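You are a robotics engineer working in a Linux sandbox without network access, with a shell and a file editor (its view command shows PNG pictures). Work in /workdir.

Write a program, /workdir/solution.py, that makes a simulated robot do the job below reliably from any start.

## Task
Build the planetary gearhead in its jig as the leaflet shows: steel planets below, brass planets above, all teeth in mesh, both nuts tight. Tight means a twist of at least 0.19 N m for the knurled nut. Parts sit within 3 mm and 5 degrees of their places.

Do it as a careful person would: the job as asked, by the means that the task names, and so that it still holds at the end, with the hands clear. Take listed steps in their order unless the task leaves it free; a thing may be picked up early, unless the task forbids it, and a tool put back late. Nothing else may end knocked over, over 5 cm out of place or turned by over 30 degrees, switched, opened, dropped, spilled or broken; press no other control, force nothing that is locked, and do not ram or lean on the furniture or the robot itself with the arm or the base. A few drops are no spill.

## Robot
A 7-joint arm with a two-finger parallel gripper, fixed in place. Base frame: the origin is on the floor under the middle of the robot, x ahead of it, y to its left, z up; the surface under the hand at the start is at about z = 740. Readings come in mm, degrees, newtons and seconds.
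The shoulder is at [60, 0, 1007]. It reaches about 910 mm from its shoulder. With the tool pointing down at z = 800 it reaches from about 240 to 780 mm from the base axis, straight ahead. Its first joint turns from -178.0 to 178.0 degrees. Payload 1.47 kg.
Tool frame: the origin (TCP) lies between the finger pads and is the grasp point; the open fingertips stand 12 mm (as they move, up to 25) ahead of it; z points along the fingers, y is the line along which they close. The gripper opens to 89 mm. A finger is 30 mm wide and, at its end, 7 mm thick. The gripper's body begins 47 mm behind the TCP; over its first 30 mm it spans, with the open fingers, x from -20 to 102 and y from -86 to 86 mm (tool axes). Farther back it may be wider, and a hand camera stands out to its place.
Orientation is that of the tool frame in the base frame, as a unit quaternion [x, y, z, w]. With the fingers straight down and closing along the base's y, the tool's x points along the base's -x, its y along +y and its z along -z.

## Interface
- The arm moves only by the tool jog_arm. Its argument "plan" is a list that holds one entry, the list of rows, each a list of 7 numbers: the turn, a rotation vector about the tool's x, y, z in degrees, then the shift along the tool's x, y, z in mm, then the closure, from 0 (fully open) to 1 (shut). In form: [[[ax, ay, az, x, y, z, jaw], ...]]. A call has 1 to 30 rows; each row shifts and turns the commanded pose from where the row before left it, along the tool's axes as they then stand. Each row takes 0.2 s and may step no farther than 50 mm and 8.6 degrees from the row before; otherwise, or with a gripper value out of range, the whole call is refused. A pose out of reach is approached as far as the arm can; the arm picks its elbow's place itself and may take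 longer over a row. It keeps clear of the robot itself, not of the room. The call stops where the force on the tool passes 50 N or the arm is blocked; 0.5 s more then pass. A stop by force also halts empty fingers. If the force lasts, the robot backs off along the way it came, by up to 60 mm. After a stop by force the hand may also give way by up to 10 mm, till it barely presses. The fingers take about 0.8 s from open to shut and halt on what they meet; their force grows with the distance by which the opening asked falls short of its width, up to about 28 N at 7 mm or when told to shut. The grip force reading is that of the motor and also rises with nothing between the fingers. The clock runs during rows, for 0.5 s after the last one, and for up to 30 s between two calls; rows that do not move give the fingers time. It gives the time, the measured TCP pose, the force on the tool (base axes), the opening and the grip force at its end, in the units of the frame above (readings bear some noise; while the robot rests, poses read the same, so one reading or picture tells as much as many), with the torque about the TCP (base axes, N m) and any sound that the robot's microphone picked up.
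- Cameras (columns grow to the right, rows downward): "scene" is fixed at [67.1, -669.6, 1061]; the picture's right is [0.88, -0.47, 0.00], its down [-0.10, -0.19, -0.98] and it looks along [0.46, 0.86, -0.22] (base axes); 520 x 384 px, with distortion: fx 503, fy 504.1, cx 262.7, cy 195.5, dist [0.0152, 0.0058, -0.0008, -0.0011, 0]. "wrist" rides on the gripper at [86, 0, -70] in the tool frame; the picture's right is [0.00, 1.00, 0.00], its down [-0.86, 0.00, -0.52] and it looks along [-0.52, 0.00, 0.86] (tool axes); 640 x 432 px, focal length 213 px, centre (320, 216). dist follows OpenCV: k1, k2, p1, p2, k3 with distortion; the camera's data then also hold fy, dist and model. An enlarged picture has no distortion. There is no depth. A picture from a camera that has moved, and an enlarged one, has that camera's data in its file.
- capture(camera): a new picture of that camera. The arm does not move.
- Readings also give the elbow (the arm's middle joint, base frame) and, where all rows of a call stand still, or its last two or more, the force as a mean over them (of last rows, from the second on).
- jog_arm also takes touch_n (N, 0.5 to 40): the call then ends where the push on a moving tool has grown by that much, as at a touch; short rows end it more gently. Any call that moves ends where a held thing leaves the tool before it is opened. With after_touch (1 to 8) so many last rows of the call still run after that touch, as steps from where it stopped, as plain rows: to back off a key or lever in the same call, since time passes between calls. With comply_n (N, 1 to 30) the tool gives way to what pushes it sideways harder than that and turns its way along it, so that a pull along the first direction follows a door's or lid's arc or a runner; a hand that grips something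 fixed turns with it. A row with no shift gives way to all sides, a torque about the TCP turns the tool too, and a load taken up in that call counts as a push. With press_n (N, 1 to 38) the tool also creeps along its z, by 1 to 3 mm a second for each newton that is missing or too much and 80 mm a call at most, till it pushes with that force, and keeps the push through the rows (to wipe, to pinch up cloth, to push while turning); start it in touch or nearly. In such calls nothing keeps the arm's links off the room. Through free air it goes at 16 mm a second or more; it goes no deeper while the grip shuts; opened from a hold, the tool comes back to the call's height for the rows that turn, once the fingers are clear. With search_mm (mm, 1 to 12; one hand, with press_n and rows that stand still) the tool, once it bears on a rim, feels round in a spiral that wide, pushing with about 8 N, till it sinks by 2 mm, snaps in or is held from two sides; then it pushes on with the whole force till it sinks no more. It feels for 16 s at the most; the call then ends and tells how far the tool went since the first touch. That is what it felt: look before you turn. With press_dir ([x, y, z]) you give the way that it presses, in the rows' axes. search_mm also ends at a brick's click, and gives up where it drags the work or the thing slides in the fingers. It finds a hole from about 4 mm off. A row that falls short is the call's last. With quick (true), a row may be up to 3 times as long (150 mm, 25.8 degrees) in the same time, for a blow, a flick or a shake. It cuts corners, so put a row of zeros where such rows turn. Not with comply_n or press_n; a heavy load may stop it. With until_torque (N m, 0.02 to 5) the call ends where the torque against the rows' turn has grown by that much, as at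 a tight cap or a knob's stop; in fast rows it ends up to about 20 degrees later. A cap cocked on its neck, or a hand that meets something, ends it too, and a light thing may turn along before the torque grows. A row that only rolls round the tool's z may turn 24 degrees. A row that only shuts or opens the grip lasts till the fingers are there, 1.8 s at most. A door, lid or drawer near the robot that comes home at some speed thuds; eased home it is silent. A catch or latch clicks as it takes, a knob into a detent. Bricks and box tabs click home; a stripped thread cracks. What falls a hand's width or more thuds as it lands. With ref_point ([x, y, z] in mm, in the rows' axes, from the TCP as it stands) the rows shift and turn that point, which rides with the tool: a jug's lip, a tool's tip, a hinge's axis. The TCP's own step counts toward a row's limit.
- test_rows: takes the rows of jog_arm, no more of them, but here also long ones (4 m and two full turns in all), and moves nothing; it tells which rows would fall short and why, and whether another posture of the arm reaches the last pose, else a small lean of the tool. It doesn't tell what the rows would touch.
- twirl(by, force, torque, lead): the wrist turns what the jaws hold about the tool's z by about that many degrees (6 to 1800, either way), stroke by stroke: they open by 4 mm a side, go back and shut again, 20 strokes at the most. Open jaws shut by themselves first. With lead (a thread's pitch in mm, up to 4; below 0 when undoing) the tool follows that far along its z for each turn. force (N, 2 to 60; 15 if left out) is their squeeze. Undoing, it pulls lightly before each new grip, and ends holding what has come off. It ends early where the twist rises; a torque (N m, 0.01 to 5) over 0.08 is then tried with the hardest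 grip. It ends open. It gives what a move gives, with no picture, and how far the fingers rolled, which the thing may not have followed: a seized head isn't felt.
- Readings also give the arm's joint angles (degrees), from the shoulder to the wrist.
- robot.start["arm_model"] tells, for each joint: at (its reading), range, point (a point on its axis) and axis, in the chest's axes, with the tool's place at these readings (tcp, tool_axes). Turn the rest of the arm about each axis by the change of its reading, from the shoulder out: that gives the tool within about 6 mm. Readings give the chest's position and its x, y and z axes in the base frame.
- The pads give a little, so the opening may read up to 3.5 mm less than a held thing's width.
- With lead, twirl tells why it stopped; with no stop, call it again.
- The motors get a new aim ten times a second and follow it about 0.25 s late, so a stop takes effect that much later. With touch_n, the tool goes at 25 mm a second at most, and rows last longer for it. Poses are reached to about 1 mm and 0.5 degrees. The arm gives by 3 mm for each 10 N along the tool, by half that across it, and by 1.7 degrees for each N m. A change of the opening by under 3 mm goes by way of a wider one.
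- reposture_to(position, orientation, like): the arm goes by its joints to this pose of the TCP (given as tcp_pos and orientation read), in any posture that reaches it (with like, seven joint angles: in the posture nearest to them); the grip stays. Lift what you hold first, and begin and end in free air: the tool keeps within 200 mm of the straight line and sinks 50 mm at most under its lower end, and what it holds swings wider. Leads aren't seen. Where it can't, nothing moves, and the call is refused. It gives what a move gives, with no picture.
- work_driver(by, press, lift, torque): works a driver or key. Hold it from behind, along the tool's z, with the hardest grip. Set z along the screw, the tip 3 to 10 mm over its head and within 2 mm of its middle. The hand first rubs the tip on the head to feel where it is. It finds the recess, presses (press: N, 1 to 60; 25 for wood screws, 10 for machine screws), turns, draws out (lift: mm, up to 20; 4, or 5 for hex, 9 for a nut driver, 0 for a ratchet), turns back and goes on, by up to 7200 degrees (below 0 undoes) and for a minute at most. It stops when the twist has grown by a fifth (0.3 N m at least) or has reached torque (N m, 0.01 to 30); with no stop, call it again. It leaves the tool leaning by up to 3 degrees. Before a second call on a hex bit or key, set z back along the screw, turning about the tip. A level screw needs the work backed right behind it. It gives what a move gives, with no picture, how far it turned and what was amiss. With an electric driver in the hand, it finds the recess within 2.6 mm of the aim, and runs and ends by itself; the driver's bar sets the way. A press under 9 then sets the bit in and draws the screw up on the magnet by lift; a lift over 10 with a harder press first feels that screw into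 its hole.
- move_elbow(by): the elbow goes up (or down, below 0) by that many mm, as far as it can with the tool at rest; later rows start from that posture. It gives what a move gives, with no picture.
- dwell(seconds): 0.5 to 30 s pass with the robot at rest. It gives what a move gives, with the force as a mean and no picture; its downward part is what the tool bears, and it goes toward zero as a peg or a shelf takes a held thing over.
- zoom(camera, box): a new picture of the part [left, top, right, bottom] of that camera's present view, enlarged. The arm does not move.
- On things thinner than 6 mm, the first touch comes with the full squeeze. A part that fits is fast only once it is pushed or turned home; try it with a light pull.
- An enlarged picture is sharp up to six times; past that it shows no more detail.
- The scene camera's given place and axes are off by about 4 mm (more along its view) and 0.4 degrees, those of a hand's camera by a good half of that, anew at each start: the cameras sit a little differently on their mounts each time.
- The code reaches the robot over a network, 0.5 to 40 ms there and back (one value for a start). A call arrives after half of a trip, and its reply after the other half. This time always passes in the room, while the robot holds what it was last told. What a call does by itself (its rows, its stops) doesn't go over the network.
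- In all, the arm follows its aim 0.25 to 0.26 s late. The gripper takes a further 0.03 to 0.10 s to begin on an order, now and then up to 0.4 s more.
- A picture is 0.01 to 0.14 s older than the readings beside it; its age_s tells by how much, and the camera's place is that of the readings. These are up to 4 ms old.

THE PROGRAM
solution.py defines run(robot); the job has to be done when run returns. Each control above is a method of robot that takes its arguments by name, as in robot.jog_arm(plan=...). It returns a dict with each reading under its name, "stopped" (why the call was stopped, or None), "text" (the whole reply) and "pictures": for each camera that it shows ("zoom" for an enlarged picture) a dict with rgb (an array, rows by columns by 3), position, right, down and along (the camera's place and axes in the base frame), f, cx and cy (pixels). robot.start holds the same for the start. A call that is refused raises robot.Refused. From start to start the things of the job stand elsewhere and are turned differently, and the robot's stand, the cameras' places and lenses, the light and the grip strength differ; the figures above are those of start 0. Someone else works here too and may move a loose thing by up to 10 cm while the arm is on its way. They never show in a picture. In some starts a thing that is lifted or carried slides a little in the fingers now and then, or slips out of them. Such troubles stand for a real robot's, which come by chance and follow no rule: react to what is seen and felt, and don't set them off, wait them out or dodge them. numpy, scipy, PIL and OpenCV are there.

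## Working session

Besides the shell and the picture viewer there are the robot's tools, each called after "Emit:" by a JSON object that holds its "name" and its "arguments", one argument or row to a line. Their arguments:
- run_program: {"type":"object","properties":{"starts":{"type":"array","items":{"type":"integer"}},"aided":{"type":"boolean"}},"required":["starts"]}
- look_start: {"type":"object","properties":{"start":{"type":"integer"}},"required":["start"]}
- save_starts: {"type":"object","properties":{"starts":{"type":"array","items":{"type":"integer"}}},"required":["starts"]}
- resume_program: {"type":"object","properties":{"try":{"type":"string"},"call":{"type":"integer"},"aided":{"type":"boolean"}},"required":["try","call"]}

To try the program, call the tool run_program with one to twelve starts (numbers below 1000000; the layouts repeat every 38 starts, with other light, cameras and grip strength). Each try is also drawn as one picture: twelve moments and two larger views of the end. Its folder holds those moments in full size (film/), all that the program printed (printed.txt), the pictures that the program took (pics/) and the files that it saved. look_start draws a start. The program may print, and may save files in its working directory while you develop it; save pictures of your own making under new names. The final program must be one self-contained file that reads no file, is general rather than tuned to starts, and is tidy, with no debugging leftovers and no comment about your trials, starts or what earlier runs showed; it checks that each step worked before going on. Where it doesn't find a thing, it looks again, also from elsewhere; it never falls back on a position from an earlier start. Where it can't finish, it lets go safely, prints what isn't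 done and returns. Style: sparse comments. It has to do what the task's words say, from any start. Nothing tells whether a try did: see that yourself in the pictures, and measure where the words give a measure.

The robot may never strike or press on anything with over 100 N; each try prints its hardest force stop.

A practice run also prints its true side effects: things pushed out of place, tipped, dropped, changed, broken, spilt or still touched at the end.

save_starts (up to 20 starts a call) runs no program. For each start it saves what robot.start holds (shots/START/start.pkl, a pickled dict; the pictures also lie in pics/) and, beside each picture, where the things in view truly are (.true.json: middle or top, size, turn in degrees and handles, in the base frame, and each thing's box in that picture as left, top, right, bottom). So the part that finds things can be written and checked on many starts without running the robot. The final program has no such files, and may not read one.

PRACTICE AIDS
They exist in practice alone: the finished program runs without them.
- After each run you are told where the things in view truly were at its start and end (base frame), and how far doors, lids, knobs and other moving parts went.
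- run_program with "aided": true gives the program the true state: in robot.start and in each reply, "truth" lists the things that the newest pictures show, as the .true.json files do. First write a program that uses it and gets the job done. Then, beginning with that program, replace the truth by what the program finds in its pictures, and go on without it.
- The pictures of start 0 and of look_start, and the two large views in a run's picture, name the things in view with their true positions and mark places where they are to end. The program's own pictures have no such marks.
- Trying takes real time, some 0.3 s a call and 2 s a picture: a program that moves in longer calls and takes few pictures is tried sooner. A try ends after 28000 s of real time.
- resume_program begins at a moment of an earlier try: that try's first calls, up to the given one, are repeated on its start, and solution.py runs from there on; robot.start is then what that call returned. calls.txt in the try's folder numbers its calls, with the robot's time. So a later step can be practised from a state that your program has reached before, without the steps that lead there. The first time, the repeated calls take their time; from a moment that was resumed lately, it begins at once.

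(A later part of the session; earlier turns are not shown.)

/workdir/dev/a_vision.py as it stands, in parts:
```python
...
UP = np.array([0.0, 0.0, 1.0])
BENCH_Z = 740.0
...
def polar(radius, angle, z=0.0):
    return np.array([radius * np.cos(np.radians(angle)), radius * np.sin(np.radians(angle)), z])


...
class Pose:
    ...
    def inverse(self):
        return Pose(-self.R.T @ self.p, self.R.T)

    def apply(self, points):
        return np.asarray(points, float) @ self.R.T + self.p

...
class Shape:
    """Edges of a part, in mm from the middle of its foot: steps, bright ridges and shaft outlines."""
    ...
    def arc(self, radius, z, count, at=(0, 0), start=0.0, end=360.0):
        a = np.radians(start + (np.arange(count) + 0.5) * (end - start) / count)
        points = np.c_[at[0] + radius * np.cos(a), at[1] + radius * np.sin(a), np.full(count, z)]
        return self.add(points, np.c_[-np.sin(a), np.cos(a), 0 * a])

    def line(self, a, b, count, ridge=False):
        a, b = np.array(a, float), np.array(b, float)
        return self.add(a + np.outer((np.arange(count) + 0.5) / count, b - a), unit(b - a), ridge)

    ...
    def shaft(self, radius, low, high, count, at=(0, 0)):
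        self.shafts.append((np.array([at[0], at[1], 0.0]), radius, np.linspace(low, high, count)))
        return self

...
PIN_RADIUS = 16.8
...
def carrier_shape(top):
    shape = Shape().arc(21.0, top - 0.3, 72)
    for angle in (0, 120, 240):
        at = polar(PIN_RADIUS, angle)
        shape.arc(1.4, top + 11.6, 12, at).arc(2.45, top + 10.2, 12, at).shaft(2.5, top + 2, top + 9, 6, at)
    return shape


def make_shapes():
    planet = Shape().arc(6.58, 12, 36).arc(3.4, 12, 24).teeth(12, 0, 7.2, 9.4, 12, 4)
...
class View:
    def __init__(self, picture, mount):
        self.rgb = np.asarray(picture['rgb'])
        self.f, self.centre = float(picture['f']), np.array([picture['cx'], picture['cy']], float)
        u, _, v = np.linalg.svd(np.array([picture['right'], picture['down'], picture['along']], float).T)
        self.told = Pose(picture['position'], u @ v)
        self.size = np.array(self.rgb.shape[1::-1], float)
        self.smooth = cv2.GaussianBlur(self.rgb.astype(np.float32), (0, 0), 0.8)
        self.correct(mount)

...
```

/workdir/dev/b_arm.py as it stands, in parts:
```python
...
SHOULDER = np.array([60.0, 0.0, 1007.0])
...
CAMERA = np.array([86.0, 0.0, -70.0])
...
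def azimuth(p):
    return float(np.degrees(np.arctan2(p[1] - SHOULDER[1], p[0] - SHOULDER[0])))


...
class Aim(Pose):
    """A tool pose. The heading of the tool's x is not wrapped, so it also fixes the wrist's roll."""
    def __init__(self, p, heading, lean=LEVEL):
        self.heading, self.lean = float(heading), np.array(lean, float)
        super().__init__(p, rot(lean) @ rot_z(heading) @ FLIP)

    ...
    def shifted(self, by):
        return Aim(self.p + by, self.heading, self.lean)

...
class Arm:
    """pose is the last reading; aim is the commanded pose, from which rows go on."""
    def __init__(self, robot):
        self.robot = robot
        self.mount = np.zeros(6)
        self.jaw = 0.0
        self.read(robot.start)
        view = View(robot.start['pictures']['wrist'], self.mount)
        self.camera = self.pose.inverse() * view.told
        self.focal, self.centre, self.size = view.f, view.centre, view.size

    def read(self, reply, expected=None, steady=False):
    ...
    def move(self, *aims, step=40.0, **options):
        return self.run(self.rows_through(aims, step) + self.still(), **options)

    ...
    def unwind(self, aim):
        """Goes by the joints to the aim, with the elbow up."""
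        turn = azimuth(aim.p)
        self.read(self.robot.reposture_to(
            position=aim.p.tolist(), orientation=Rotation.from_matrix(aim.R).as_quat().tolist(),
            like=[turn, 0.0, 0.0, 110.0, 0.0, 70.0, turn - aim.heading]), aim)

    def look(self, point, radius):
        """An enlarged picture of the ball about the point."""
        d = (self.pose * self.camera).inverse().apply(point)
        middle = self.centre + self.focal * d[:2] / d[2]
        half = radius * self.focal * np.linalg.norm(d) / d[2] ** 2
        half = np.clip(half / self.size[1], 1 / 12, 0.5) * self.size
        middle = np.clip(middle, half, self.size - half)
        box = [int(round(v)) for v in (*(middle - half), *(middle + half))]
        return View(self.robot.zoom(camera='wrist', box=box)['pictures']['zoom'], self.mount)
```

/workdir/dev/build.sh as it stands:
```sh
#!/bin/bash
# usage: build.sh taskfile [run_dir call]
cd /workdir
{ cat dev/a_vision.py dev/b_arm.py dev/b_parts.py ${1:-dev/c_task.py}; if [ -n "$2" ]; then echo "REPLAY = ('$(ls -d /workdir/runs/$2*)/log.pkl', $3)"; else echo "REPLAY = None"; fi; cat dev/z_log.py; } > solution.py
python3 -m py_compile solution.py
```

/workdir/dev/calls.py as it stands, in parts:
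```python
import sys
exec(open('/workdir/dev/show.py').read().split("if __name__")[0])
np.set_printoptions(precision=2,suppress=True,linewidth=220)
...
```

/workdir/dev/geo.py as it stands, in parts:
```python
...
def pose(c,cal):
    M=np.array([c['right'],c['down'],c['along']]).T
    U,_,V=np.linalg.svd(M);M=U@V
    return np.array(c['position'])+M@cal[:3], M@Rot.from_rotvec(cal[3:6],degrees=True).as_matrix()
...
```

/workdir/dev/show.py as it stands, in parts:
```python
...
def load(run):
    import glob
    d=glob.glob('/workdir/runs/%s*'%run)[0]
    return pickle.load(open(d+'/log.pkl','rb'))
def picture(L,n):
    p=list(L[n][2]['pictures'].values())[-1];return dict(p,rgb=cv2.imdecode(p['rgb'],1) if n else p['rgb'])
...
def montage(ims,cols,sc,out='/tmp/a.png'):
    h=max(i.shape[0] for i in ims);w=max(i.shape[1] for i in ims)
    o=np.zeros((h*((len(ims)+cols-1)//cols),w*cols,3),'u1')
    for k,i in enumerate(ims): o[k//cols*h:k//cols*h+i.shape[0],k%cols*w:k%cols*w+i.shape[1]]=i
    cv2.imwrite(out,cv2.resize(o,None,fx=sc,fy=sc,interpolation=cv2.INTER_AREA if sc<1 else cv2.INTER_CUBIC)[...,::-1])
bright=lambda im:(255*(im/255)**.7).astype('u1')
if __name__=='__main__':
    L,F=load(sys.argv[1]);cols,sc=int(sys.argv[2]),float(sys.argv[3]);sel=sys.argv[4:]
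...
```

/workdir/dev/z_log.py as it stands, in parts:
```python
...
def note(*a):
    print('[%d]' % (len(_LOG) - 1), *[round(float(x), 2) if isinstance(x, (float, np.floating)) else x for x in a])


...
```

View /tmp/a.png

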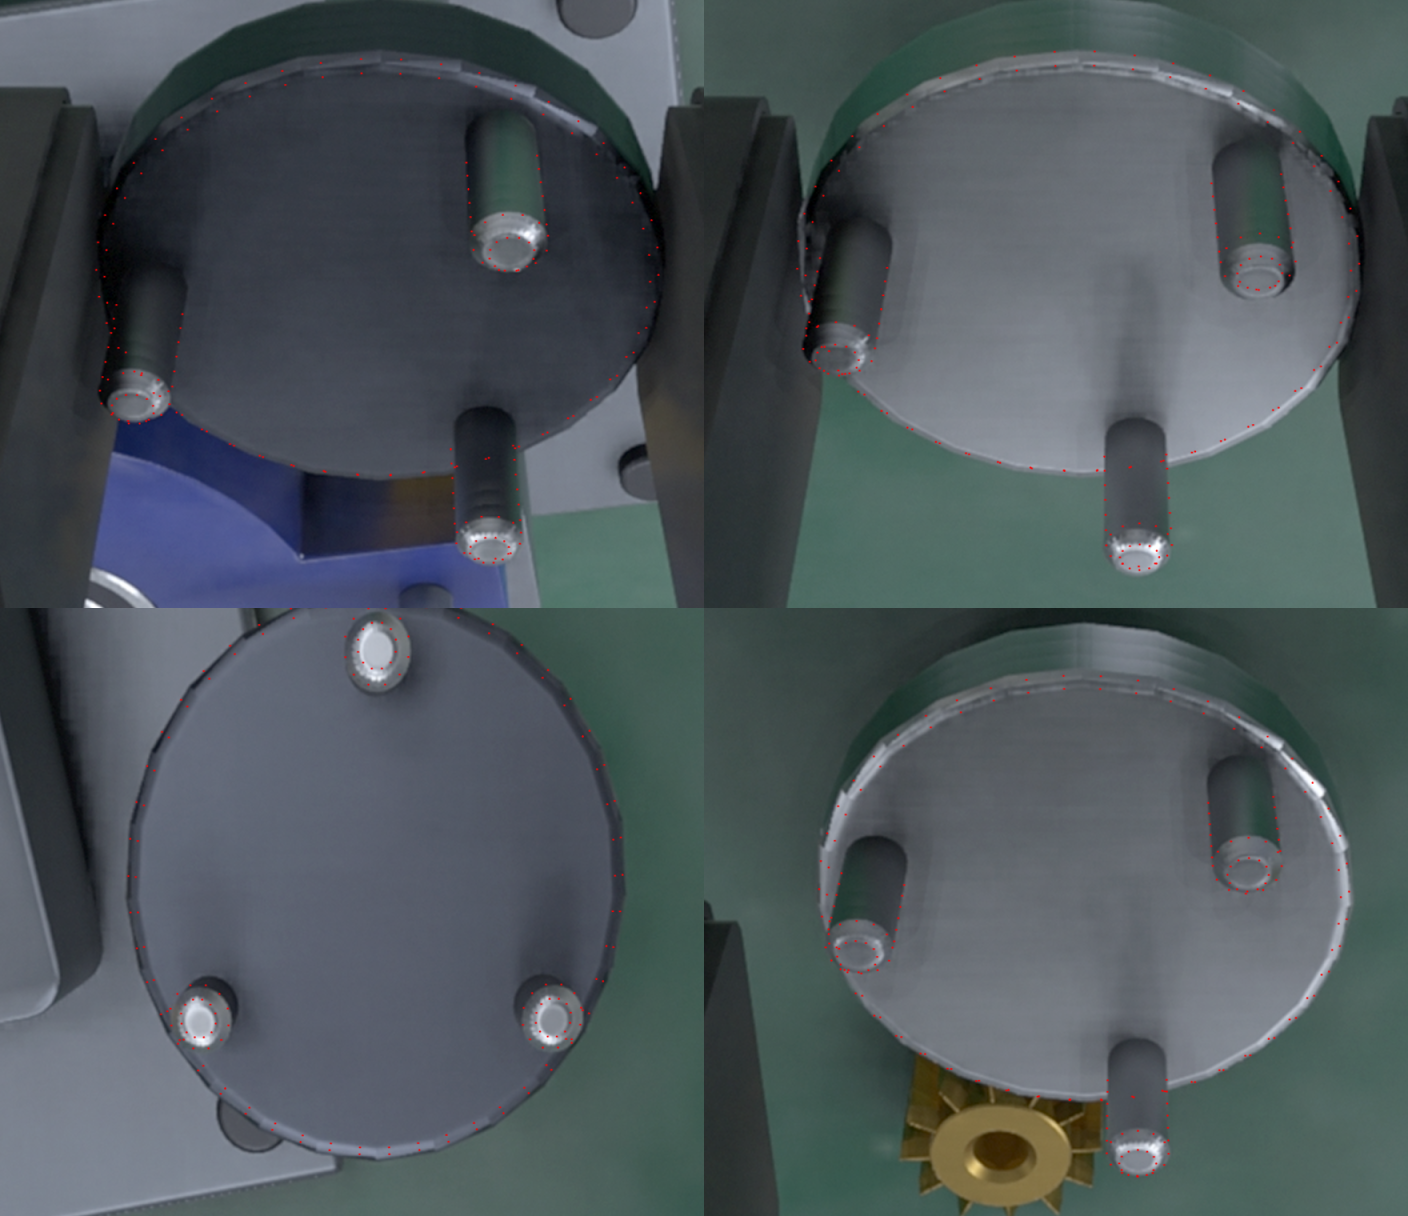

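```bash
cd /workdir && python3 - <<'E'
s=open('dev/a_vision.py').read()
s=s.replace("""    shape = Shape().arc(21.0, top - 0.3, 72)
    for angle in (0, 120, 240):
        at = polar(PIN_RADIUS, angle)
        shape.arc(1.4, top + 11.6, 12, at).arc(2.45, top + 10.2, 12, at).shaft(2.5, top + 2, top + 9, 6, at)
""","""    shape = Shape()
    for angle in range(0, 360, 15):
        for radius, z in ((20.62, top), (21.35, top - 0.67)):
            shape.line(polar(radius, angle, z), polar(radius, angle + 15, z), 2)
    for angle in (0, 120, 240):
        at = polar(PIN_RADIUS + 0.05, angle)
        shape.arc(1.45, top + 11.5, 12, at).arc(2.46, top + 10.4, 12, at).shaft(2.46, top + 2, top + 9, 6, at)
""")
open('dev/a_vision.py','w').write(s)
E
cat > /tmp/l.py <<'E'
import json,numpy as np,cv2,glob
im=np.full((1200,1000,3),255,'u1');out=[]
for s in range(20):
    T={}
    for c in('wrist','scene'):
        for t in json.load(open('/workdir/shots/%d/pics/000_%s.true.json'%(s,c)))['things']: T[(t['name'],tuple(t['centre']))]=t
    P=np.array([t['centre'][:2] for t in T.values() if t['name']!='leaflet']);r=np.hypot(P[:,0]-60,P[:,1]);a=np.degrees(np.arctan2(P[:,1],P[:,0]-60))
    far=[(t['name'][:9],round(np.hypot(t['centre'][0]-60,t['centre'][1])),round((t['yaw']-np.degrees(np.arctan2(t['centre'][1],t['centre'][0]-60))+90)%180-90)) for t in T.values() if np.hypot(t['centre'][0]-60,t['centre'][1])>690 and t['name']!='leaflet']
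    print(s,len(P),'r %.0f-%.0f az %.0f..%.0f'%(r.min(),r.max(),a.min(),a.max()),P.mean(0).round(),far,[(t['centre'],t['size'],t['yaw']) for t in T.values() if t['name']=='leaflet'])
E
python3 /tmp/l.py
```

```text
0 16 r 327-688 az -23..42 [579.   0.] [] []
1 16 r 324-686 az -35..31 [535. -58.] [] []
2 16 r 314-701 az -31..50 [532.  49.] [('sun gear', 701, 23), ('toothed r', 701, 25)] []
3 15 r 338-717 az -30..42 [580.  68.] [('middle ca', 708, 2), ('sun gear', 717, 26), ('input cov', 709, 89)] []
4 15 r 337-721 az -34..39 [569.   9.] [('middle ca', 705, -74), ('brass pla', 699, 26), ('input cov', 721, 51)] []
5 16 r 294-758 az -52..42 [ 498. -100.] [('toothed r', 758, 16)] []
6 15 r 366-800 az -31..43 [619.  41.] [('output ho', 708, 54), ('steel pla', 800, -11), ('brass pla', 732, 16), ('knurled n', 737, 19)] []
7 15 r 392-726 az -20..38 [592.  90.] [('output ca', 721, -39), ('input cov', 691, -53), ('knurled n', 726, -82)] []
8 16 r 295-730 az -35..51 [548.  56.] [('output ho', 694, -70), ('input cov', 720, -53), ('knurled n', 730, -64)] []
9 16 r 332-770 az -39..42 [584.  22.] [('output ho', 770, -79), ('steel pla', 721, -24), ('knurled n', 713, 87)] []
10 15 r 384-765 az -29..39 [623.   7.] [('output ho', 765, 15), ('steel pla', 741, -34), ('steel pla', 715, -28), ('knurled n', 728, 31)] []
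11 16 r 304-744 az -46..31 [ 511. -148.] [('toothed r', 744, -50)] []
12 16 r 302-684 az -36..44 [494.  43.] [] []
13 15 r 260-735 az -35..26 [568. -51.] [('output ho', 735, 88)] []
14 16 r 287-698 az -47..39 [535.  -3.] [('toothed r', 698, -74)] []
15 16 r 351-671 az -47..41 [509.   7.] [] []
16 16 r 323-719 az -33..30 [612. -36.] [('output ca', 704, -83), ('middle ca', 719, -35), ('knurled n', 691, 60), ('knurled n', 702, 71)] []
17 15 r 259-692 az -34..50 [514.  98.] [('input cov', 692, -1)] []
18 15 r 266-744 az -44..42 [519. -69.] [('output ca', 744, -30)] []
19 16 r 424-768 az -36..28 [599. -88.] [('sun gear', 768, 19), ('input cov', 714, -68), ('knurled n', 732, -88)] []
```

```bash
cd /workdir && python3 - <<'E'
s=open('dev/a_vision.py').read()
s=s.replace("""    def __init__(self, picture, mount):""","""    def __init__(self, picture, mount, offset=0.0):""").replace("Pose(picture['position'], u @ v)","Pose(np.array(picture['position'], float) - offset, u @ v)")
open('dev/a_vision.py','w').write(s)
s=open('dev/b_arm.py').read()
s=s.replace("""        self.camera = self.pose.inverse() * view.told
""","""        self.camera = Pose(CAMERA, self.pose.R.T @ view.told.R)
        self.offset = view.told.p - self.pose.apply(CAMERA)
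""").replace("['zoom'], self.mount)","['zoom'], self.mount, self.offset)")
open('dev/b_arm.py','w').write(s)
E
cat > dev/t4.py <<'E'
def run(robot):
    a = Arm(robot)
    turns = [-44, -22, 0, 22, 44]
    if azimuth(a.pose.p) > 0:
        turns.reverse()
    for i, turn in enumerate(turns):
        foot = SHOULDER * [1, 1, 0] + UP * BENCH_Z
        aim = Aim([0, 0, 0], turn + 90)
        aim = aim.shifted(foot + polar(540, turn, 330) + polar(50, turn + 90) - aim.R @ CAMERA)
        if i == 0:
            a.unwind(aim)
        stop = a.move(aim)
        if stop:
            note(stop)
        for r in (395, 690):
            a.look(foot + polar(r, turn), 145)
E
dev/build.sh dev/t4.py
```

```text
(no output)
```

Emit:
{"name": "run_program", "arguments": {
  "starts": [0,1,2,3,4,5,6,7,8,9,10,11],
  "aided": true
}}

```text
start 0: the program ran to its end; ended at 11 s after 16 calls; force stops 0; side effects: none; picture: runs/012_start0/film.png
truly, at the start (base frame, mm): output housing middle [394.0, 302.0, 788.0], turned -163.0 degrees; output carrier middle [596.0, 5.0, 772.0], turned -130.0 degrees; middle carrier middle [599.0, -119.0, 756.0], turned -18.0 degrees; sun gear middle [396.0, 119.0, 756.0], turned -110.0 degrees; steel planet gear middle [732.0, 148.0, 746.0], turned -15.0 degrees; steel planet gear middle [704.0, 68.0, 746.0], turned 79.0 degrees; steel planet gear middle [703.0, -39.0, 746.0], turned 6.0 degrees; toothed ring middle [629.0, 120.0, 751.0], turned 81.0 degrees; brass planet gear middle [677.0, -177.0, 746.0], turned -111.0 degrees; brass planet gear middle [562.0, -109.0, 746.0], turned 31.0 degrees; brass planet gear middle [704.0, -132.0, 746.0], turned -23.0 degrees; toothed ring middle [387.0, 17.0, 751.0], turned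 -75.0 degrees; input cover middle [452.0, -150.0, 746.0], turned -49.0 degrees; knurled nut middle [543.0, -207.0, 750.0], turned 134.0 degrees; knurled nut middle [670.0, -84.0, 750.0], turned 48.0 degrees; carrier stand middle [515.0, 245.0, 752.0], turned -90.0 degrees
truly, at the end (base frame, mm): output housing middle [394.0, 302.0, 788.0], turned -163.0 degrees; output carrier middle [596.0, 5.0, 772.0], turned -130.0 degrees; middle carrier middle [599.0, -119.0, 756.0], turned -18.0 degrees; sun gear middle [396.0, 119.0, 756.0], turned -110.0 degrees; steel planet gear middle [732.0, 148.0, 746.0], turned -15.0 degrees; steel planet gear middle [704.0, 68.0, 746.0], turned 79.0 degrees; steel planet gear middle [703.0, -39.0, 746.0], turned 6.0 degrees; toothed ring middle [629.0, 120.0, 751.0], turned 81.0 degrees; brass planet gear middle [677.0, -177.0, 746.0], turned -111.0 degrees; brass planet gear middle [562.0, -109.0, 746.0], turned 31.0 degrees; brass planet gear middle [704.0, -132.0, 746.0], turned -23.0 degrees; toothed ring middle [387.0, 17.0, 751.0], turned -75.0 degrees; input cover middle [452.0, -150.0, 746.0], turned -49.0 degrees; knurled nut middle [543.0, -207.0, 750.0], turned 134.0 degrees; knurled nut middle [670.0, -84.0, 750.0], turned 48.0 degrees
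real 19 s

start 1: the program ran to its end; ended at 11 s after 16 calls; force stops 0; side effects: none; picture: runs/012_start1/film.png
truly, at the start (base frame, mm): output housing middle [711.0, 73.0, 788.0], turned -124.0 degrees; output carrier middle [376.0, 155.0, 772.0], turned 23.0 degrees; middle carrier middle [610.0, 329.0, 756.0], turned 142.0 degrees; sun gear middle [602.0, 240.0, 756.0], turned 144.0 degrees; steel planet gear middle [546.0, -192.0, 746.0], turned 35.0 degrees; steel planet gear middle [496.0, -288.0, 746.0], turned 24.0 degrees; steel planet gear middle [494.0, -246.0, 746.0], turned 61.0 degrees; toothed ring middle [620.0, -181.0, 751.0], turned -107.0 degrees; brass planet gear middle [424.0, 2.0, 746.0], turned -5.0 degrees; brass planet gear middle [382.0, -42.0, 746.0], turned -174.0 degrees; brass planet gear middle [324.0, -188.0, 746.0], turned 134.0 degrees; toothed ring middle [618.0, -365.0, 751.0], turned 58.0 degrees; input cover middle [670.0, -67.0, 746.0], turned -20.0 degrees; knurled nut middle [443.0, -141.0, 750.0], turned -166.0 degrees; knurled nut middle [729.0, -154.0, 750.0], turned -31.0 degrees; carrier stand middle [515.0, 145.0, 752.0], turned -90.0 degrees
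truly, at the end (base frame, mm): output housing middle [711.0, 73.0, 788.0], turned -124.0 degrees; output carrier middle [376.0, 155.0, 772.0], turned 23.0 degrees; middle carrier middle [610.0, 329.0, 756.0], turned 142.0 degrees; sun gear middle [602.0, 240.0, 756.0], turned 144.0 degrees; steel planet gear middle [546.0, -192.0, 746.0], turned 35.0 degrees; steel planet gear middle [496.0, -288.0, 746.0], turned 24.0 degrees; steel planet gear middle [494.0, -246.0, 746.0], turned 61.0 degrees; toothed ring middle [620.0, -181.0, 751.0], turned -107.0 degrees; brass planet gear middle [424.0, 2.0, 746.0], turned -5.0 degrees; brass planet gear middle [382.0, -42.0, 746.0], turned -174.0 degrees; brass planet gear middle [324.0, -188.0, 746.0], turned 134.0 degrees; toothed ring middle [618.0, -365.0, 751.0], turned 58.0 degrees; input cover middle [670.0, -67.0, 746.0], turned -20.0 degrees; knurled nut middle [443.0, -141.0, 750.0], turned -166.0 degrees; knurled nut middle [729.0, -154.0, 750.0], turned -31.0 degrees
real 20 s

start 2: the program ran to its end; ended at 11 s after 16 calls; force stops 0; side effects: none; picture: runs/012_start2/film.png
truly, at the start (base frame, mm): output housing middle [646.0, 222.0, 788.0], turned -52.0 degrees; output carrier middle [395.0, 401.0, 772.0], turned 115.0 degrees; middle carrier middle [657.0, 56.0, 756.0], turned 173.0 degrees; sun gear middle [672.0, 342.0, 756.0], turned -128.0 degrees; steel planet gear middle [367.0, 179.0, 746.0], turned 168.0 degrees; steel planet gear middle [408.0, -114.0, 746.0], turned -14.0 degrees; steel planet gear middle [717.0, -40.0, 746.0], turned 10.0 degrees; toothed ring middle [544.0, -184.0, 751.0], turned 8.0 degrees; brass planet gear middle [418.0, 144.0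, 746.0], turned -89.0 degrees; brass planet gear middle [599.0, -50.0, 746.0], turned -180.0 degrees; brass planet gear middle [466.0, 90.0, 746.0], turned -30.0 degrees; toothed ring middle [719.0, -238.0, 751.0], turned 5.0 degrees; input cover middle [368.0, 61.0, 746.0], turned -101.0 degrees; knurled nut middle [524.0, -282.0, 750.0], turned -15.0 degrees; knurled nut middle [492.0, -47.0, 750.0], turned 131.0 degrees; carrier stand middle [515.0, 245.0, 752.0], turned -90.0 degrees
truly, at the end (base frame, mm): output housing middle [646.0, 222.0, 788.0], turned -52.0 degrees; output carrier middle [395.0, 401.0, 772.0], turned 115.0 degrees; middle carrier middle [657.0, 56.0, 756.0], turned 173.0 degrees; sun gear middle [672.0, 342.0, 756.0], turned -128.0 degrees; steel planet gear middle [367.0, 179.0, 746.0], turned 168.0 degrees; steel planet gear middle [408.0, -114.0, 746.0], turned -14.0 degrees; steel planet gear middle [717.0, -40.0, 746.0], turned 10.0 degrees; toothed ring middle [544.0, -184.0, 751.0], turned 8.0 degrees; brass planet gear middle [418.0, 144.0, 746.0], turned -89.0 degrees; brass planet gear middle [599.0, -50.0, 746.0], turned -180.0 degrees; brass planet gear middle [466.0, 90.0, 746.0], turned -30.0 degrees; toothed ring middle [719.0, -238.0, 751.0], turned 5.0 degrees; input cover middle [368.0, 61.0, 746.0], turned -101.0 degrees; knurled nut middle [524.0, -282.0, 750.0], turned -15.0 degrees; knurled nut middle [492.0, -47.0, 750.0], turned 131.0 degrees
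real 21 s

start 3: the program ran to its end; ended at 15 s after 16 calls; force stops 0; side effects: none; picture: runs/012_start3/film.png
truly, at the start (base frame, mm): output housing middle [417.0, 40.0, 788.0], turned -151.0 degrees; output carrier middle [513.0, 404.0, 772.0], turned -102.0 degrees; middle carrier middle [586.0, 474.0, 756.0], turned -136.0 degrees; sun gear middle [667.0, 382.0, 756.0], turned 58.0 degrees; steel planet gear middle [390.0, -100.0, 746.0], turned 78.0 degrees; steel planet gear middle [534.0, -178.0, 746.0], turned 32.0 degrees; steel planet gear middle [628.0, 227.0, 746.0], turned -31.0 degrees; toothed ring middle [681.0, 73.0, 751.0], turned -94.0 degrees; brass planet gear middle [572.0, 12.0, 746.0], turned 137.0 degrees; brass planet gear middle [354.0, -167.0, 746.0], turned 104.0 degrees; brass planet gear middle [582.0, -26.0, 746.0], turned 89.0 degrees; toothed ring middle [683.0, -256.0, 751.0], turned -1.0 degrees; input cover middle [720.0, 259.0, 746.0], turned -70.0 degrees; knurled nut middle [626.0, -87.0, 750.0], turned -85.0 degrees; knurled nut middle [743.0, -34.0, 750.0], turned 115.0 degrees
truly, at the end (base frame, mm): output housing middle [417.0, 40.0, 788.0], turned -151.0 degrees; output carrier middle [513.0, 404.0, 772.0], turned -102.0 degrees; middle carrier middle [586.0, 474.0, 756.0], turned -136.0 degrees; sun gear middle [667.0, 382.0, 756.0], turned 58.0 degrees; steel planet gear middle [390.0, -100.0, 746.0], turned 78.0 degrees; steel planet gear middle [534.0, -178.0, 746.0], turned 32.0 degrees; steel planet gear middle [628.0, 227.0, 746.0], turned -31.0 degrees; toothed ring middle [681.0, 73.0, 751.0], turned -94.0 degrees; brass planet gear middle [572.0, 12.0, 746.0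], turned 137.0 degrees; brass planet gear middle [354.0, -167.0, 746.0], turned 104.0 degrees; brass planet gear middle [582.0, -26.0, 746.0], turned 89.0 degrees; toothed ring middle [683.0, -256.0, 751.0], turned -1.0 degrees; input cover middle [720.0, 259.0, 746.0], turned -70.0 degrees; knurled nut middle [626.0, -87.0, 750.0], turned -85.0 degrees; knurled nut middle [743.0, -34.0, 750.0], turned 115.0 degrees; carrier stand middle [523.0, 321.0, 752.0], turned -100.0 degrees
real 23 s

start 4: the program ran to its end; ended at 14 s after 16 calls; force stops 0; side effects: none; picture: runs/012_start4/film.png
truly, at the start (base frame, mm): output housing middle [731.0, 92.0, 788.0], turned -89.0 degrees; output carrier middle [395.0, 265.0, 772.0], turned 51.0 degrees; middle carrier middle [658.0, 374.0, 756.0], turned -42.0 degrees; sun gear middle [456.0, 321.0, 756.0], turned 5.0 degrees; steel planet gear middle [577.0, -226.0, 746.0], turned 79.0 degrees; steel planet gear middle [576.0, -302.0, 746.0], turned -127.0 degrees; steel planet gear middle [610.0, -378.0, 746.0], turned 52.0 degrees; toothed ring middle [441.0, 131.0, 751.0], turned 131.0 degrees; brass planet gear middle [702.0, -277.0, 746.0], turned 3.0 degrees; brass planet gear middle [540.0, -71.0, 746.0], turned 164.0 degrees; brass planet gear middle [681.0, 168.0, 746.0], turned -63.0 degrees; toothed ring middle [638.0, -97.0, 751.0], turned -45.0 degrees; input cover middle [732.0, 260.0, 746.0], turned 72.0 degrees; knurled nut middle [351.0, -170.0, 750.0], turned 62.0 degrees; knurled nut middle [441.0, 39.0, 750.0], turned 157.0 degrees
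truly, at the end (base frame, mm): output housing middle [731.0, 92.0, 788.0], turned -89.0 degrees; output carrier middle [395.0, 265.0, 772.0], turned 51.0 degrees; middle carrier middle [658.0, 374.0, 756.0], turned -42.0 degrees; sun gear middle [456.0, 321.0, 756.0], turned 5.0 degrees; steel planet gear middle [577.0, -226.0, 746.0], turned 79.0 degrees; steel planet gear middle [576.0, -302.0, 746.0], turned -127.0 degrees; steel planet gear middle [610.0, -378.0, 746.0], turned 52.0 degrees; toothed ring middle [441.0, 131.0, 751.0], turned 131.0 degrees; brass planet gear middle [702.0, -277.0, 746.0], turned 3.0 degrees; brass planet gear middle [540.0, -71.0, 746.0], turned 164.0 degrees; brass planet gear middle [681.0, 168.0, 746.0], turned -63.0 degrees; toothed ring middle [638.0, -97.0, 751.0], turned -45.0 degrees; input cover middle [732.0, 260.0, 746.0], turned 72.0 degrees; knurled nut middle [351.0, -170.0, 750.0], turned 62.0 degrees; knurled nut middle [441.0, 39.0, 750.0], turned 157.0 degrees; carrier stand middle [565.0, 245.0, 752.0], turned -90.0 degrees
real 21 s

start 5: the program ran to its end; ended at 12 s after 16 calls; force stops 0; side effects: none; picture: runs/012_start5/film.png
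truly, at the start (base frame, mm): output housing middle [650.0, 202.0, 788.0], turned 171.0 degrees; output carrier middle [421.0, 327.0, 772.0], turned 133.0 degrees; middle carrier middle [596.0, 72.0, 756.0], turned -7.0 degrees; sun gear middle [394.0, 85.0, 756.0], turned 151.0 degrees; steel planet gear middle [448.0, -136.0, 746.0], turned 99.0 degrees; steel planet gear middle [401.0, -92.0, 746.0], turned -39.0 degrees; steel planet gear middle [285.0, -189.0, 746.0], turned 119.0 degrees; toothed ring middle [554.0, -466.0, 751.0], turned -23.0 degrees; brass planet gear middle [612.0, 118.0, 746.0], turned 172.0 degrees; brass planet gear middle [430.0, -429.0, 746.0], turned -35.0 degrees; brass planet gear middle [389.0, -418.0, 746.0], turned -149.0 degrees; toothed ring middle [751.0, -312.0, 751.0], turned -8.0 degrees; input cover middle [505.0, -219.0, 746.0], turned 42.0 degrees; knurled nut middle [394.0, -45.0, 750.0], turned 86.0 degrees; knurled nut middle [628.0, -242.0, 750.0], turned 41.0 degrees; carrier stand middle [515.0, 145.0, 752.0], turned -90.0 degrees
truly, at the end (base frame, mm): output housing middle [650.0, 202.0, 788.0], turned 171.0 degrees; output carrier middle [421.0, 327.0, 772.0], turned 133.0 degrees; middle carrier middle [596.0, 72.0, 756.0], turned -7.0 degrees; sun gear middle [394.0, 85.0, 756.0], turned 151.0 degrees; steel planet gear middle [448.0, -136.0, 746.0], turned 99.0 degrees; steel planet gear middle [401.0, -92.0, 746.0], turned -39.0 degrees; steel planet gear middle [285.0, -189.0, 746.0], turned 119.0 degrees; toothed ring middle [554.0, -466.0, 751.0], turned -23.0 degrees; brass planet gear middle [612.0, 118.0, 746.0], turned 172.0 degrees; brass planet gear middle [430.0, -429.0, 746.0], turned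 -35.0 degrees; brass planet gear middle [389.0, -418.0, 746.0], turned -149.0 degrees; toothed ring middle [751.0, -312.0, 751.0], turned -8.0 degrees; input cover middle [505.0, -219.0, 746.0], turned 42.0 degrees; knurled nut middle [394.0, -45.0, 750.0], turned 86.0 degrees; knurled nut middle [628.0, -242.0, 750.0], turned 41.0 degrees
real 20 s

start 6: the program ran to its end; ended at 15 s after 16 calls; force stops 0; side effects: none; picture: runs/012_start6/film.png
truly, at the start (base frame, mm): output housing middle [712.0, 275.0, 788.0], turned -103.0 degrees; output carrier middle [538.0, 445.0, 772.0], turned -13.0 degrees; middle carrier middle [639.0, -8.0, 756.0], turned 62.0 degrees; sun gear middle [590.0, 404.0, 756.0], turned 81.0 degrees; steel planet gear middle [715.0, -19.0, 746.0], turned 82.0 degrees; steel planet gear middle [554.0, -99.0, 746.0], turned -148.0 degrees; steel planet gear middle [860.0, -23.0, 746.0], turned -13.0 degrees; toothed ring middle [410.0, -108.0, 751.0], turned -14.0 degrees; brass planet gear middle [562.0, -43.0, 746.0], turned 21.0 degrees; brass planet gear middle [759.0, -218.0, 746.0], turned -1.0 degrees; brass planet gear middle [442.0, 64.0, 746.0], turned 163.0 degrees; toothed ring middle [733.0, -135.0, 751.0], turned 3.0 degrees; input cover middle [483.0, 181.0, 746.0], turned 147.0 degrees; knurled nut middle [515.0, -269.0, 750.0], turned 91.0 degrees; knurled nut middle [778.0, 167.0, 750.0], turned -148.0 degrees
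truly, at the end (base frame, mm): output housing middle [712.0, 275.0, 788.0], turned -103.0 degrees; output carrier middle [538.0, 445.0, 772.0], turned -13.0 degrees; middle carrier middle [639.0, -8.0, 756.0], turned 62.0 degrees; sun gear middle [590.0, 404.0, 756.0], turned 81.0 degrees; steel planet gear middle [715.0, -19.0, 746.0], turned 82.0 degrees; steel planet gear middle [554.0, -99.0, 746.0], turned -148.0 degrees; steel planet gear middle [860.0, -23.0, 746.0], turned -13.0 degrees; toothed ring middle [410.0, -108.0, 751.0], turned -14.0 degrees; brass planet gear middle [562.0, -43.0, 746.0], turned 21.0 degrees; brass planet gear middle [759.0, -218.0, 746.0], turned -1.0 degrees; brass planet gear middle [442.0, 64.0, 746.0], turned 163.0 degrees; toothed ring middle [733.0, -135.0, 751.0], turned 3.0 degrees; input cover middle [483.0, 181.0, 746.0], turned 147.0 degrees; knurled nut middle [515.0, -269.0, 750.0], turned 91.0 degrees; knurled nut middle [778.0, 167.0, 750.0], turned -148.0 degrees; carrier stand middle [615.0, 295.0, 752.0], turned -90.0 degrees
real 20 s

start 7: the program ran to its end; ended at 13 s after 16 calls; force stops 0; side effects: none; picture: runs/012_start7/film.png
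truly, at the start (base frame, mm): output housing middle [447.0, 300.0, 788.0], turned -12.0 degrees; output carrier middle [648.0, 418.0, 772.0], turned -4.0 degrees; middle carrier middle [457.0, 213.0, 756.0], turned 165.0 degrees; sun gear middle [496.0, 147.0, 756.0], turned 133.0 degrees; steel planet gear middle [683.0, 278.0, 746.0], turned -98.0 degrees; steel planet gear middle [665.0, 25.0, 746.0], turned 98.0 degrees; steel planet gear middle [516.0, -73.0, 746.0], turned -148.0 degrees; toothed ring middle [450.0, 38.0, 751.0], turned -41.0 degrees; brass planet gear middle [605.0, -183.0, 746.0], turned -16.0 degrees; brass planet gear middle [638.0, 336.0, 746.0], turned 77.0 degrees; brass planet gear middle [550.0, -182.0, 746.0], turned 3.0 degrees; toothed ring middle [653.0, -64.0, 751.0], turned -51.0 degrees; input cover middle [739.0, 130.0, 746.0], turned 138.0 degrees; knurled nut middle [785.0, -28.0, 750.0], turned -84.0 degrees; knurled nut middle [544.0, -2.0, 750.0], turned -79.0 degrees
truly, at the end (base frame, mm): output housing middle [447.0, 300.0, 788.0], turned -12.0 degrees; output carrier middle [648.0, 418.0, 772.0], turned -4.0 degrees; middle carrier middle [457.0, 213.0, 756.0], turned 165.0 degrees; sun gear middle [496.0, 147.0, 756.0], turned 133.0 degrees; steel planet gear middle [683.0, 278.0, 746.0], turned -98.0 degrees; steel planet gear middle [665.0, 25.0, 746.0], turned 98.0 degrees; steel planet gear middle [516.0, -73.0, 746.0], turned -148.0 degrees; toothed ring middle [450.0, 38.0, 751.0], turned -41.0 degrees; brass planet gear middle [605.0, -183.0, 746.0], turned -16.0 degrees; brass planet gear middle [638.0, 336.0, 746.0], turned 77.0 degrees; brass planet gear middle [550.0, -182.0, 746.0], turned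 3.0 degrees; toothed ring middle [653.0, -64.0, 751.0], turned -51.0 degrees; input cover middle [739.0, 130.0, 746.0], turned 138.0 degrees; knurled nut middle [785.0, -28.0, 750.0], turned -84.0 degrees; knurled nut middle [544.0, -2.0, 750.0], turned -79.0 degrees; carrier stand middle [565.0, 295.0, 752.0], turned -90.0 degrees
real 21 s

start 8: the program ran to its end; ended at 12 s after 16 calls; force stops 0; side effects: none; picture: runs/012_start8/film.png
truly, at the start (base frame, mm): output housing middle [591.0, 447.0, 788.0], turned 150.0 degrees; output carrier middle [436.0, -27.0, 772.0], turned 51.0 degrees; middle carrier middle [452.0, 178.0, 767.0], turned -149.0 degrees; sun gear middle [361.0, 366.0, 756.0], turned 61.0 degrees; steel planet gear middle [597.0, -73.0, 746.0], turned 30.0 degrees; steel planet gear middle [350.0, -52.0, 746.0], turned 72.0 degrees; steel planet gear middle [446.0, 133.0, 746.0], turned 70.0 degrees; toothed ring middle [668.0, 129.0, 751.0], turned 53.0 degrees; brass planet gear middle [586.0, -118.0, 746.0], turned 73.0 degrees; brass planet gear middle [636.0, -13.0, 746.0], turned 55.0 degrees; brass planet gear middle [631.0, -170.0, 746.0], turned 113.0 degrees; toothed ring middle [703.0, -63.0, 751.0], turned 87.0 degrees; input cover middle [708.0, 314.0, 746.0], turned 153.0 degrees; knurled nut middle [389.0, -229.0, 750.0], turned -40.0 degrees; knurled nut middle [768.0, -177.0, 750.0], turned -78.0 degrees; carrier stand middle [438.0, 254.0, 752.0], turned -114.0 degrees
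truly, at the end (base frame, mm): output housing middle [591.0, 447.0, 788.0], turned 150.0 degrees; output carrier middle [436.0, -27.0, 772.0], turned 51.0 degrees; middle carrier middle [452.0, 178.0, 767.0], turned -149.0 degrees; sun gear middle [361.0, 366.0, 756.0], turned 61.0 degrees; steel planet gear middle [597.0, -73.0, 746.0], turned 30.0 degrees; steel planet gear middle [350.0, -52.0, 746.0], turned 72.0 degrees; steel planet gear middle [446.0, 133.0, 746.0], turned 70.0 degrees; toothed ring middle [668.0, 129.0, 751.0], turned 53.0 degrees; brass planet gear middle [586.0, -118.0, 746.0], turned 73.0 degrees; brass planet gear middle [636.0, -13.0, 746.0], turned 55.0 degrees; brass planet gear middle [631.0, -170.0, 746.0], turned 113.0 degrees; toothed ring middle [703.0, -63.0, 751.0], turned 87.0 degrees; input cover middle [708.0, 314.0, 746.0], turned 153.0 degrees; knurled nut middle [389.0, -229.0, 750.0], turned -40.0 degrees; knurled nut middle [768.0, -177.0, 750.0], turned -78.0 degrees
real 21 s

start 9: the program ran to its end; ended at 11 s after 16 calls; force stops 0; side effects: none; picture: runs/012_start9/film.png
truly, at the start (base frame, mm): output housing middle [764.0, 311.0, 788.0], turned 125.0 degrees; output carrier middle [654.0, 314.0, 772.0], turned -77.0 degrees; middle carrier middle [502.0, 344.0, 756.0], turned -76.0 degrees; sun gear middle [550.0, 448.0, 756.0], turned 111.0 degrees; steel planet gear middle [577.0, -278.0, 746.0], turned -135.0 degrees; steel planet gear middle [780.0, 44.0, 746.0], turned -21.0 degrees; steel planet gear middle [422.0, -37.0, 746.0], turned -49.0 degrees; toothed ring middle [714.0, 16.0, 751.0], turned 100.0 degrees; brass planet gear middle [412.0, -122.0, 746.0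], turned -12.0 degrees; brass planet gear middle [628.0, -293.0, 746.0], turned -169.0 degrees; brass planet gear middle [501.0, 88.0, 746.0], turned -82.0 degrees; toothed ring middle [732.0, -121.0, 751.0], turned -49.0 degrees; input cover middle [385.0, 67.0, 746.0], turned 118.0 degrees; knurled nut middle [702.0, -310.0, 750.0], turned 61.0 degrees; knurled nut middle [452.0, -313.0, 750.0], turned -80.0 degrees; carrier stand middle [565.0, 195.0, 752.0], turned -90.0 degrees
truly, at the end (base frame, mm): output housing middle [764.0, 311.0, 788.0], turned 125.0 degrees; output carrier middle [654.0, 314.0, 772.0], turned -77.0 degrees; middle carrier middle [502.0, 344.0, 756.0], turned -76.0 degrees; sun gear middle [550.0, 448.0, 756.0], turned 111.0 degrees; steel planet gear middle [577.0, -278.0, 746.0], turned -135.0 degrees; steel planet gear middle [780.0, 44.0, 746.0], turned -21.0 degrees; steel planet gear middle [422.0, -37.0, 746.0], turned -49.0 degrees; toothed ring middle [714.0, 16.0, 751.0], turned 100.0 degrees; brass planet gear middle [412.0, -122.0, 746.0], turned -12.0 degrees; brass planet gear middle [628.0, -293.0, 746.0], turned -169.0 degrees; brass planet gear middle [501.0, 88.0, 746.0], turned -82.0 degrees; toothed ring middle [732.0, -121.0, 751.0], turned -49.0 degrees; input cover middle [385.0, 67.0, 746.0], turned 118.0 degrees; knurled nut middle [702.0, -310.0, 750.0], turned 61.0 degrees; knurled nut middle [452.0, -313.0, 750.0], turned -80.0 degrees
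real 21 s

start 10: the program ran to its end; ended at 11 s after 16 calls; force stops 0; side effects: none; picture: runs/012_start10/film.png
truly, at the start (base frame, mm): output housing middle [729.0, 372.0, 788.0], turned 44.0 degrees; output carrier middle [664.0, 227.0, 772.0], turned -149.0 degrees; middle carrier middle [540.0, 383.0, 756.0], turned 175.0 degrees; sun gear middle [475.0, 208.0, 756.0], turned -52.0 degrees; steel planet gear middle [759.0, -247.0, 746.0], turned -53.0 degrees; steel planet gear middle [773.0, -57.0, 746.0], turned -33.0 degrees; steel planet gear middle [514.0, 123.0, 746.0], turned -95.0 degrees; toothed ring middle [444.0, 5.0, 751.0], turned -114.0 degrees; brass planet gear middle [654.0, -23.0, 746.0], turned 130.0 degrees; brass planet gear middle [578.0, -153.0, 746.0], turned -81.0 degrees; brass planet gear middle [472.0, -204.0, 746.0], turned 48.0 degrees; toothed ring middle [671.0, -105.0, 751.0], turned 101.0 degrees; input cover middle [745.0, 39.0, 746.0], turned -57.0 degrees; knurled nut middle [562.0, -276.0, 750.0], turned -89.0 degrees; knurled nut middle [763.0, -190.0, 750.0], turned 16.0 degrees
truly, at the end (base frame, mm): output housing middle [729.0, 372.0, 788.0], turned 44.0 degrees; output carrier middle [664.0, 227.0, 772.0], turned -149.0 degrees; middle carrier middle [540.0, 383.0, 756.0], turned 175.0 degrees; sun gear middle [475.0, 208.0, 756.0], turned -52.0 degrees; steel planet gear middle [759.0, -247.0, 746.0], turned -53.0 degrees; steel planet gear middle [773.0, -57.0, 746.0], turned -33.0 degrees; steel planet gear middle [514.0, 123.0, 746.0], turned -95.0 degrees; toothed ring middle [444.0, 5.0, 751.0], turned -114.0 degrees; brass planet gear middle [578.0, -153.0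, 746.0], turned -81.0 degrees; brass planet gear middle [472.0, -204.0, 746.0], turned 48.0 degrees; toothed ring middle [671.0, -105.0, 751.0], turned 101.0 degrees; input cover middle [745.0, 39.0, 746.0], turned -57.0 degrees; knurled nut middle [562.0, -276.0, 750.0], turned -89.0 degrees; knurled nut middle [763.0, -190.0, 750.0], turned 16.0 degrees
real 20 s

start 11: the program ran to its end; ended at 15 s after 16 calls; force stops 0; side effects: none; picture: runs/012_start11/film.png
truly, at the start (base frame, mm): output housing middle [360.0, -51.0, 788.0], turned 127.0 degrees; output carrier middle [349.0, 174.0, 772.0], turned 131.0 degrees; middle carrier middle [694.0, 2.0, 756.0], turned -118.0 degrees; sun gear middle [646.0, 175.0, 756.0], turned -128.0 degrees; steel planet gear middle [663.0, -221.0, 746.0], turned -6.0 degrees; steel planet gear middle [290.0, -240.0, 746.0], turned 98.0 degrees; steel planet gear middle [406.0, -145.0, 746.0], turned -82.0 degrees; toothed ring middle [588.0, -273.0, 751.0], turned -100.0 degrees; brass planet gear middle [403.0, -269.0, 746.0], turned 3.0 degrees; brass planet gear middle [365.0, -296.0, 746.0], turned -77.0 degrees; brass planet gear middle [411.0, -214.0, 746.0], turned -175.0 degrees; toothed ring middle [726.0, -331.0, 751.0], turned -76.0 degrees; input cover middle [699.0, -88.0, 746.0], turned -16.0 degrees; knurled nut middle [478.0, -261.0, 750.0], turned -122.0 degrees; knurled nut middle [576.0, -423.0, 750.0], turned 132.0 degrees; carrier stand middle [515.0, 95.0, 752.0], turned -90.0 degrees
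truly, at the end (base frame, mm): output housing middle [360.0, -51.0, 788.0], turned 127.0 degrees; output carrier middle [349.0, 174.0, 772.0], turned 131.0 degrees; middle carrier middle [694.0, 2.0, 756.0], turned -118.0 degrees; sun gear middle [646.0, 175.0, 756.0], turned -128.0 degrees; steel planet gear middle [663.0, -221.0, 746.0], turned -6.0 degrees; steel planet gear middle [290.0, -240.0, 746.0], turned 98.0 degrees; steel planet gear middle [406.0, -145.0, 746.0], turned -82.0 degrees; toothed ring middle [588.0, -273.0, 751.0], turned -100.0 degrees; brass planet gear middle [403.0, -269.0, 746.0], turned 3.0 degrees; brass planet gear middle [365.0, -296.0, 746.0], turned -77.0 degrees; brass planet gear middle [411.0, -214.0, 746.0], turned -175.0 degrees; toothed ring middle [726.0, -331.0, 751.0], turned -76.0 degrees; input cover middle [699.0, -88.0, 746.0], turned -16.0 degrees; knurled nut middle [478.0, -261.0, 750.0], turned -122.0 degrees; knurled nut middle [576.0, -423.0, 750.0], turned 132.0 degrees; carrier stand middle [515.0, 95.0, 752.0], turned -90.0 degrees
real 21 s
```

```bash
cd /workdir
cat > /tmp/g.py <<'E'
import sys
exec(open('/workdir/dev/show.py').read().split("if __name__")[0])
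ims=[]
for r,ns in (('012_start9',(3,6,7,9,10,13)),('012_start6',(7,10,13)),('012_start8',(6,7,4))):
    L,F=load(r)
    for n in ns:
        im=picture(L,n)['rgb'].copy();cv2.putText(im,r[4:]+' %d'%n,(4,18),0,.6,(255,255,0),2);ims.append(im)
montage(ims,3,.9)
E
python3 /tmp/g.py
```

```text
(no output)
```

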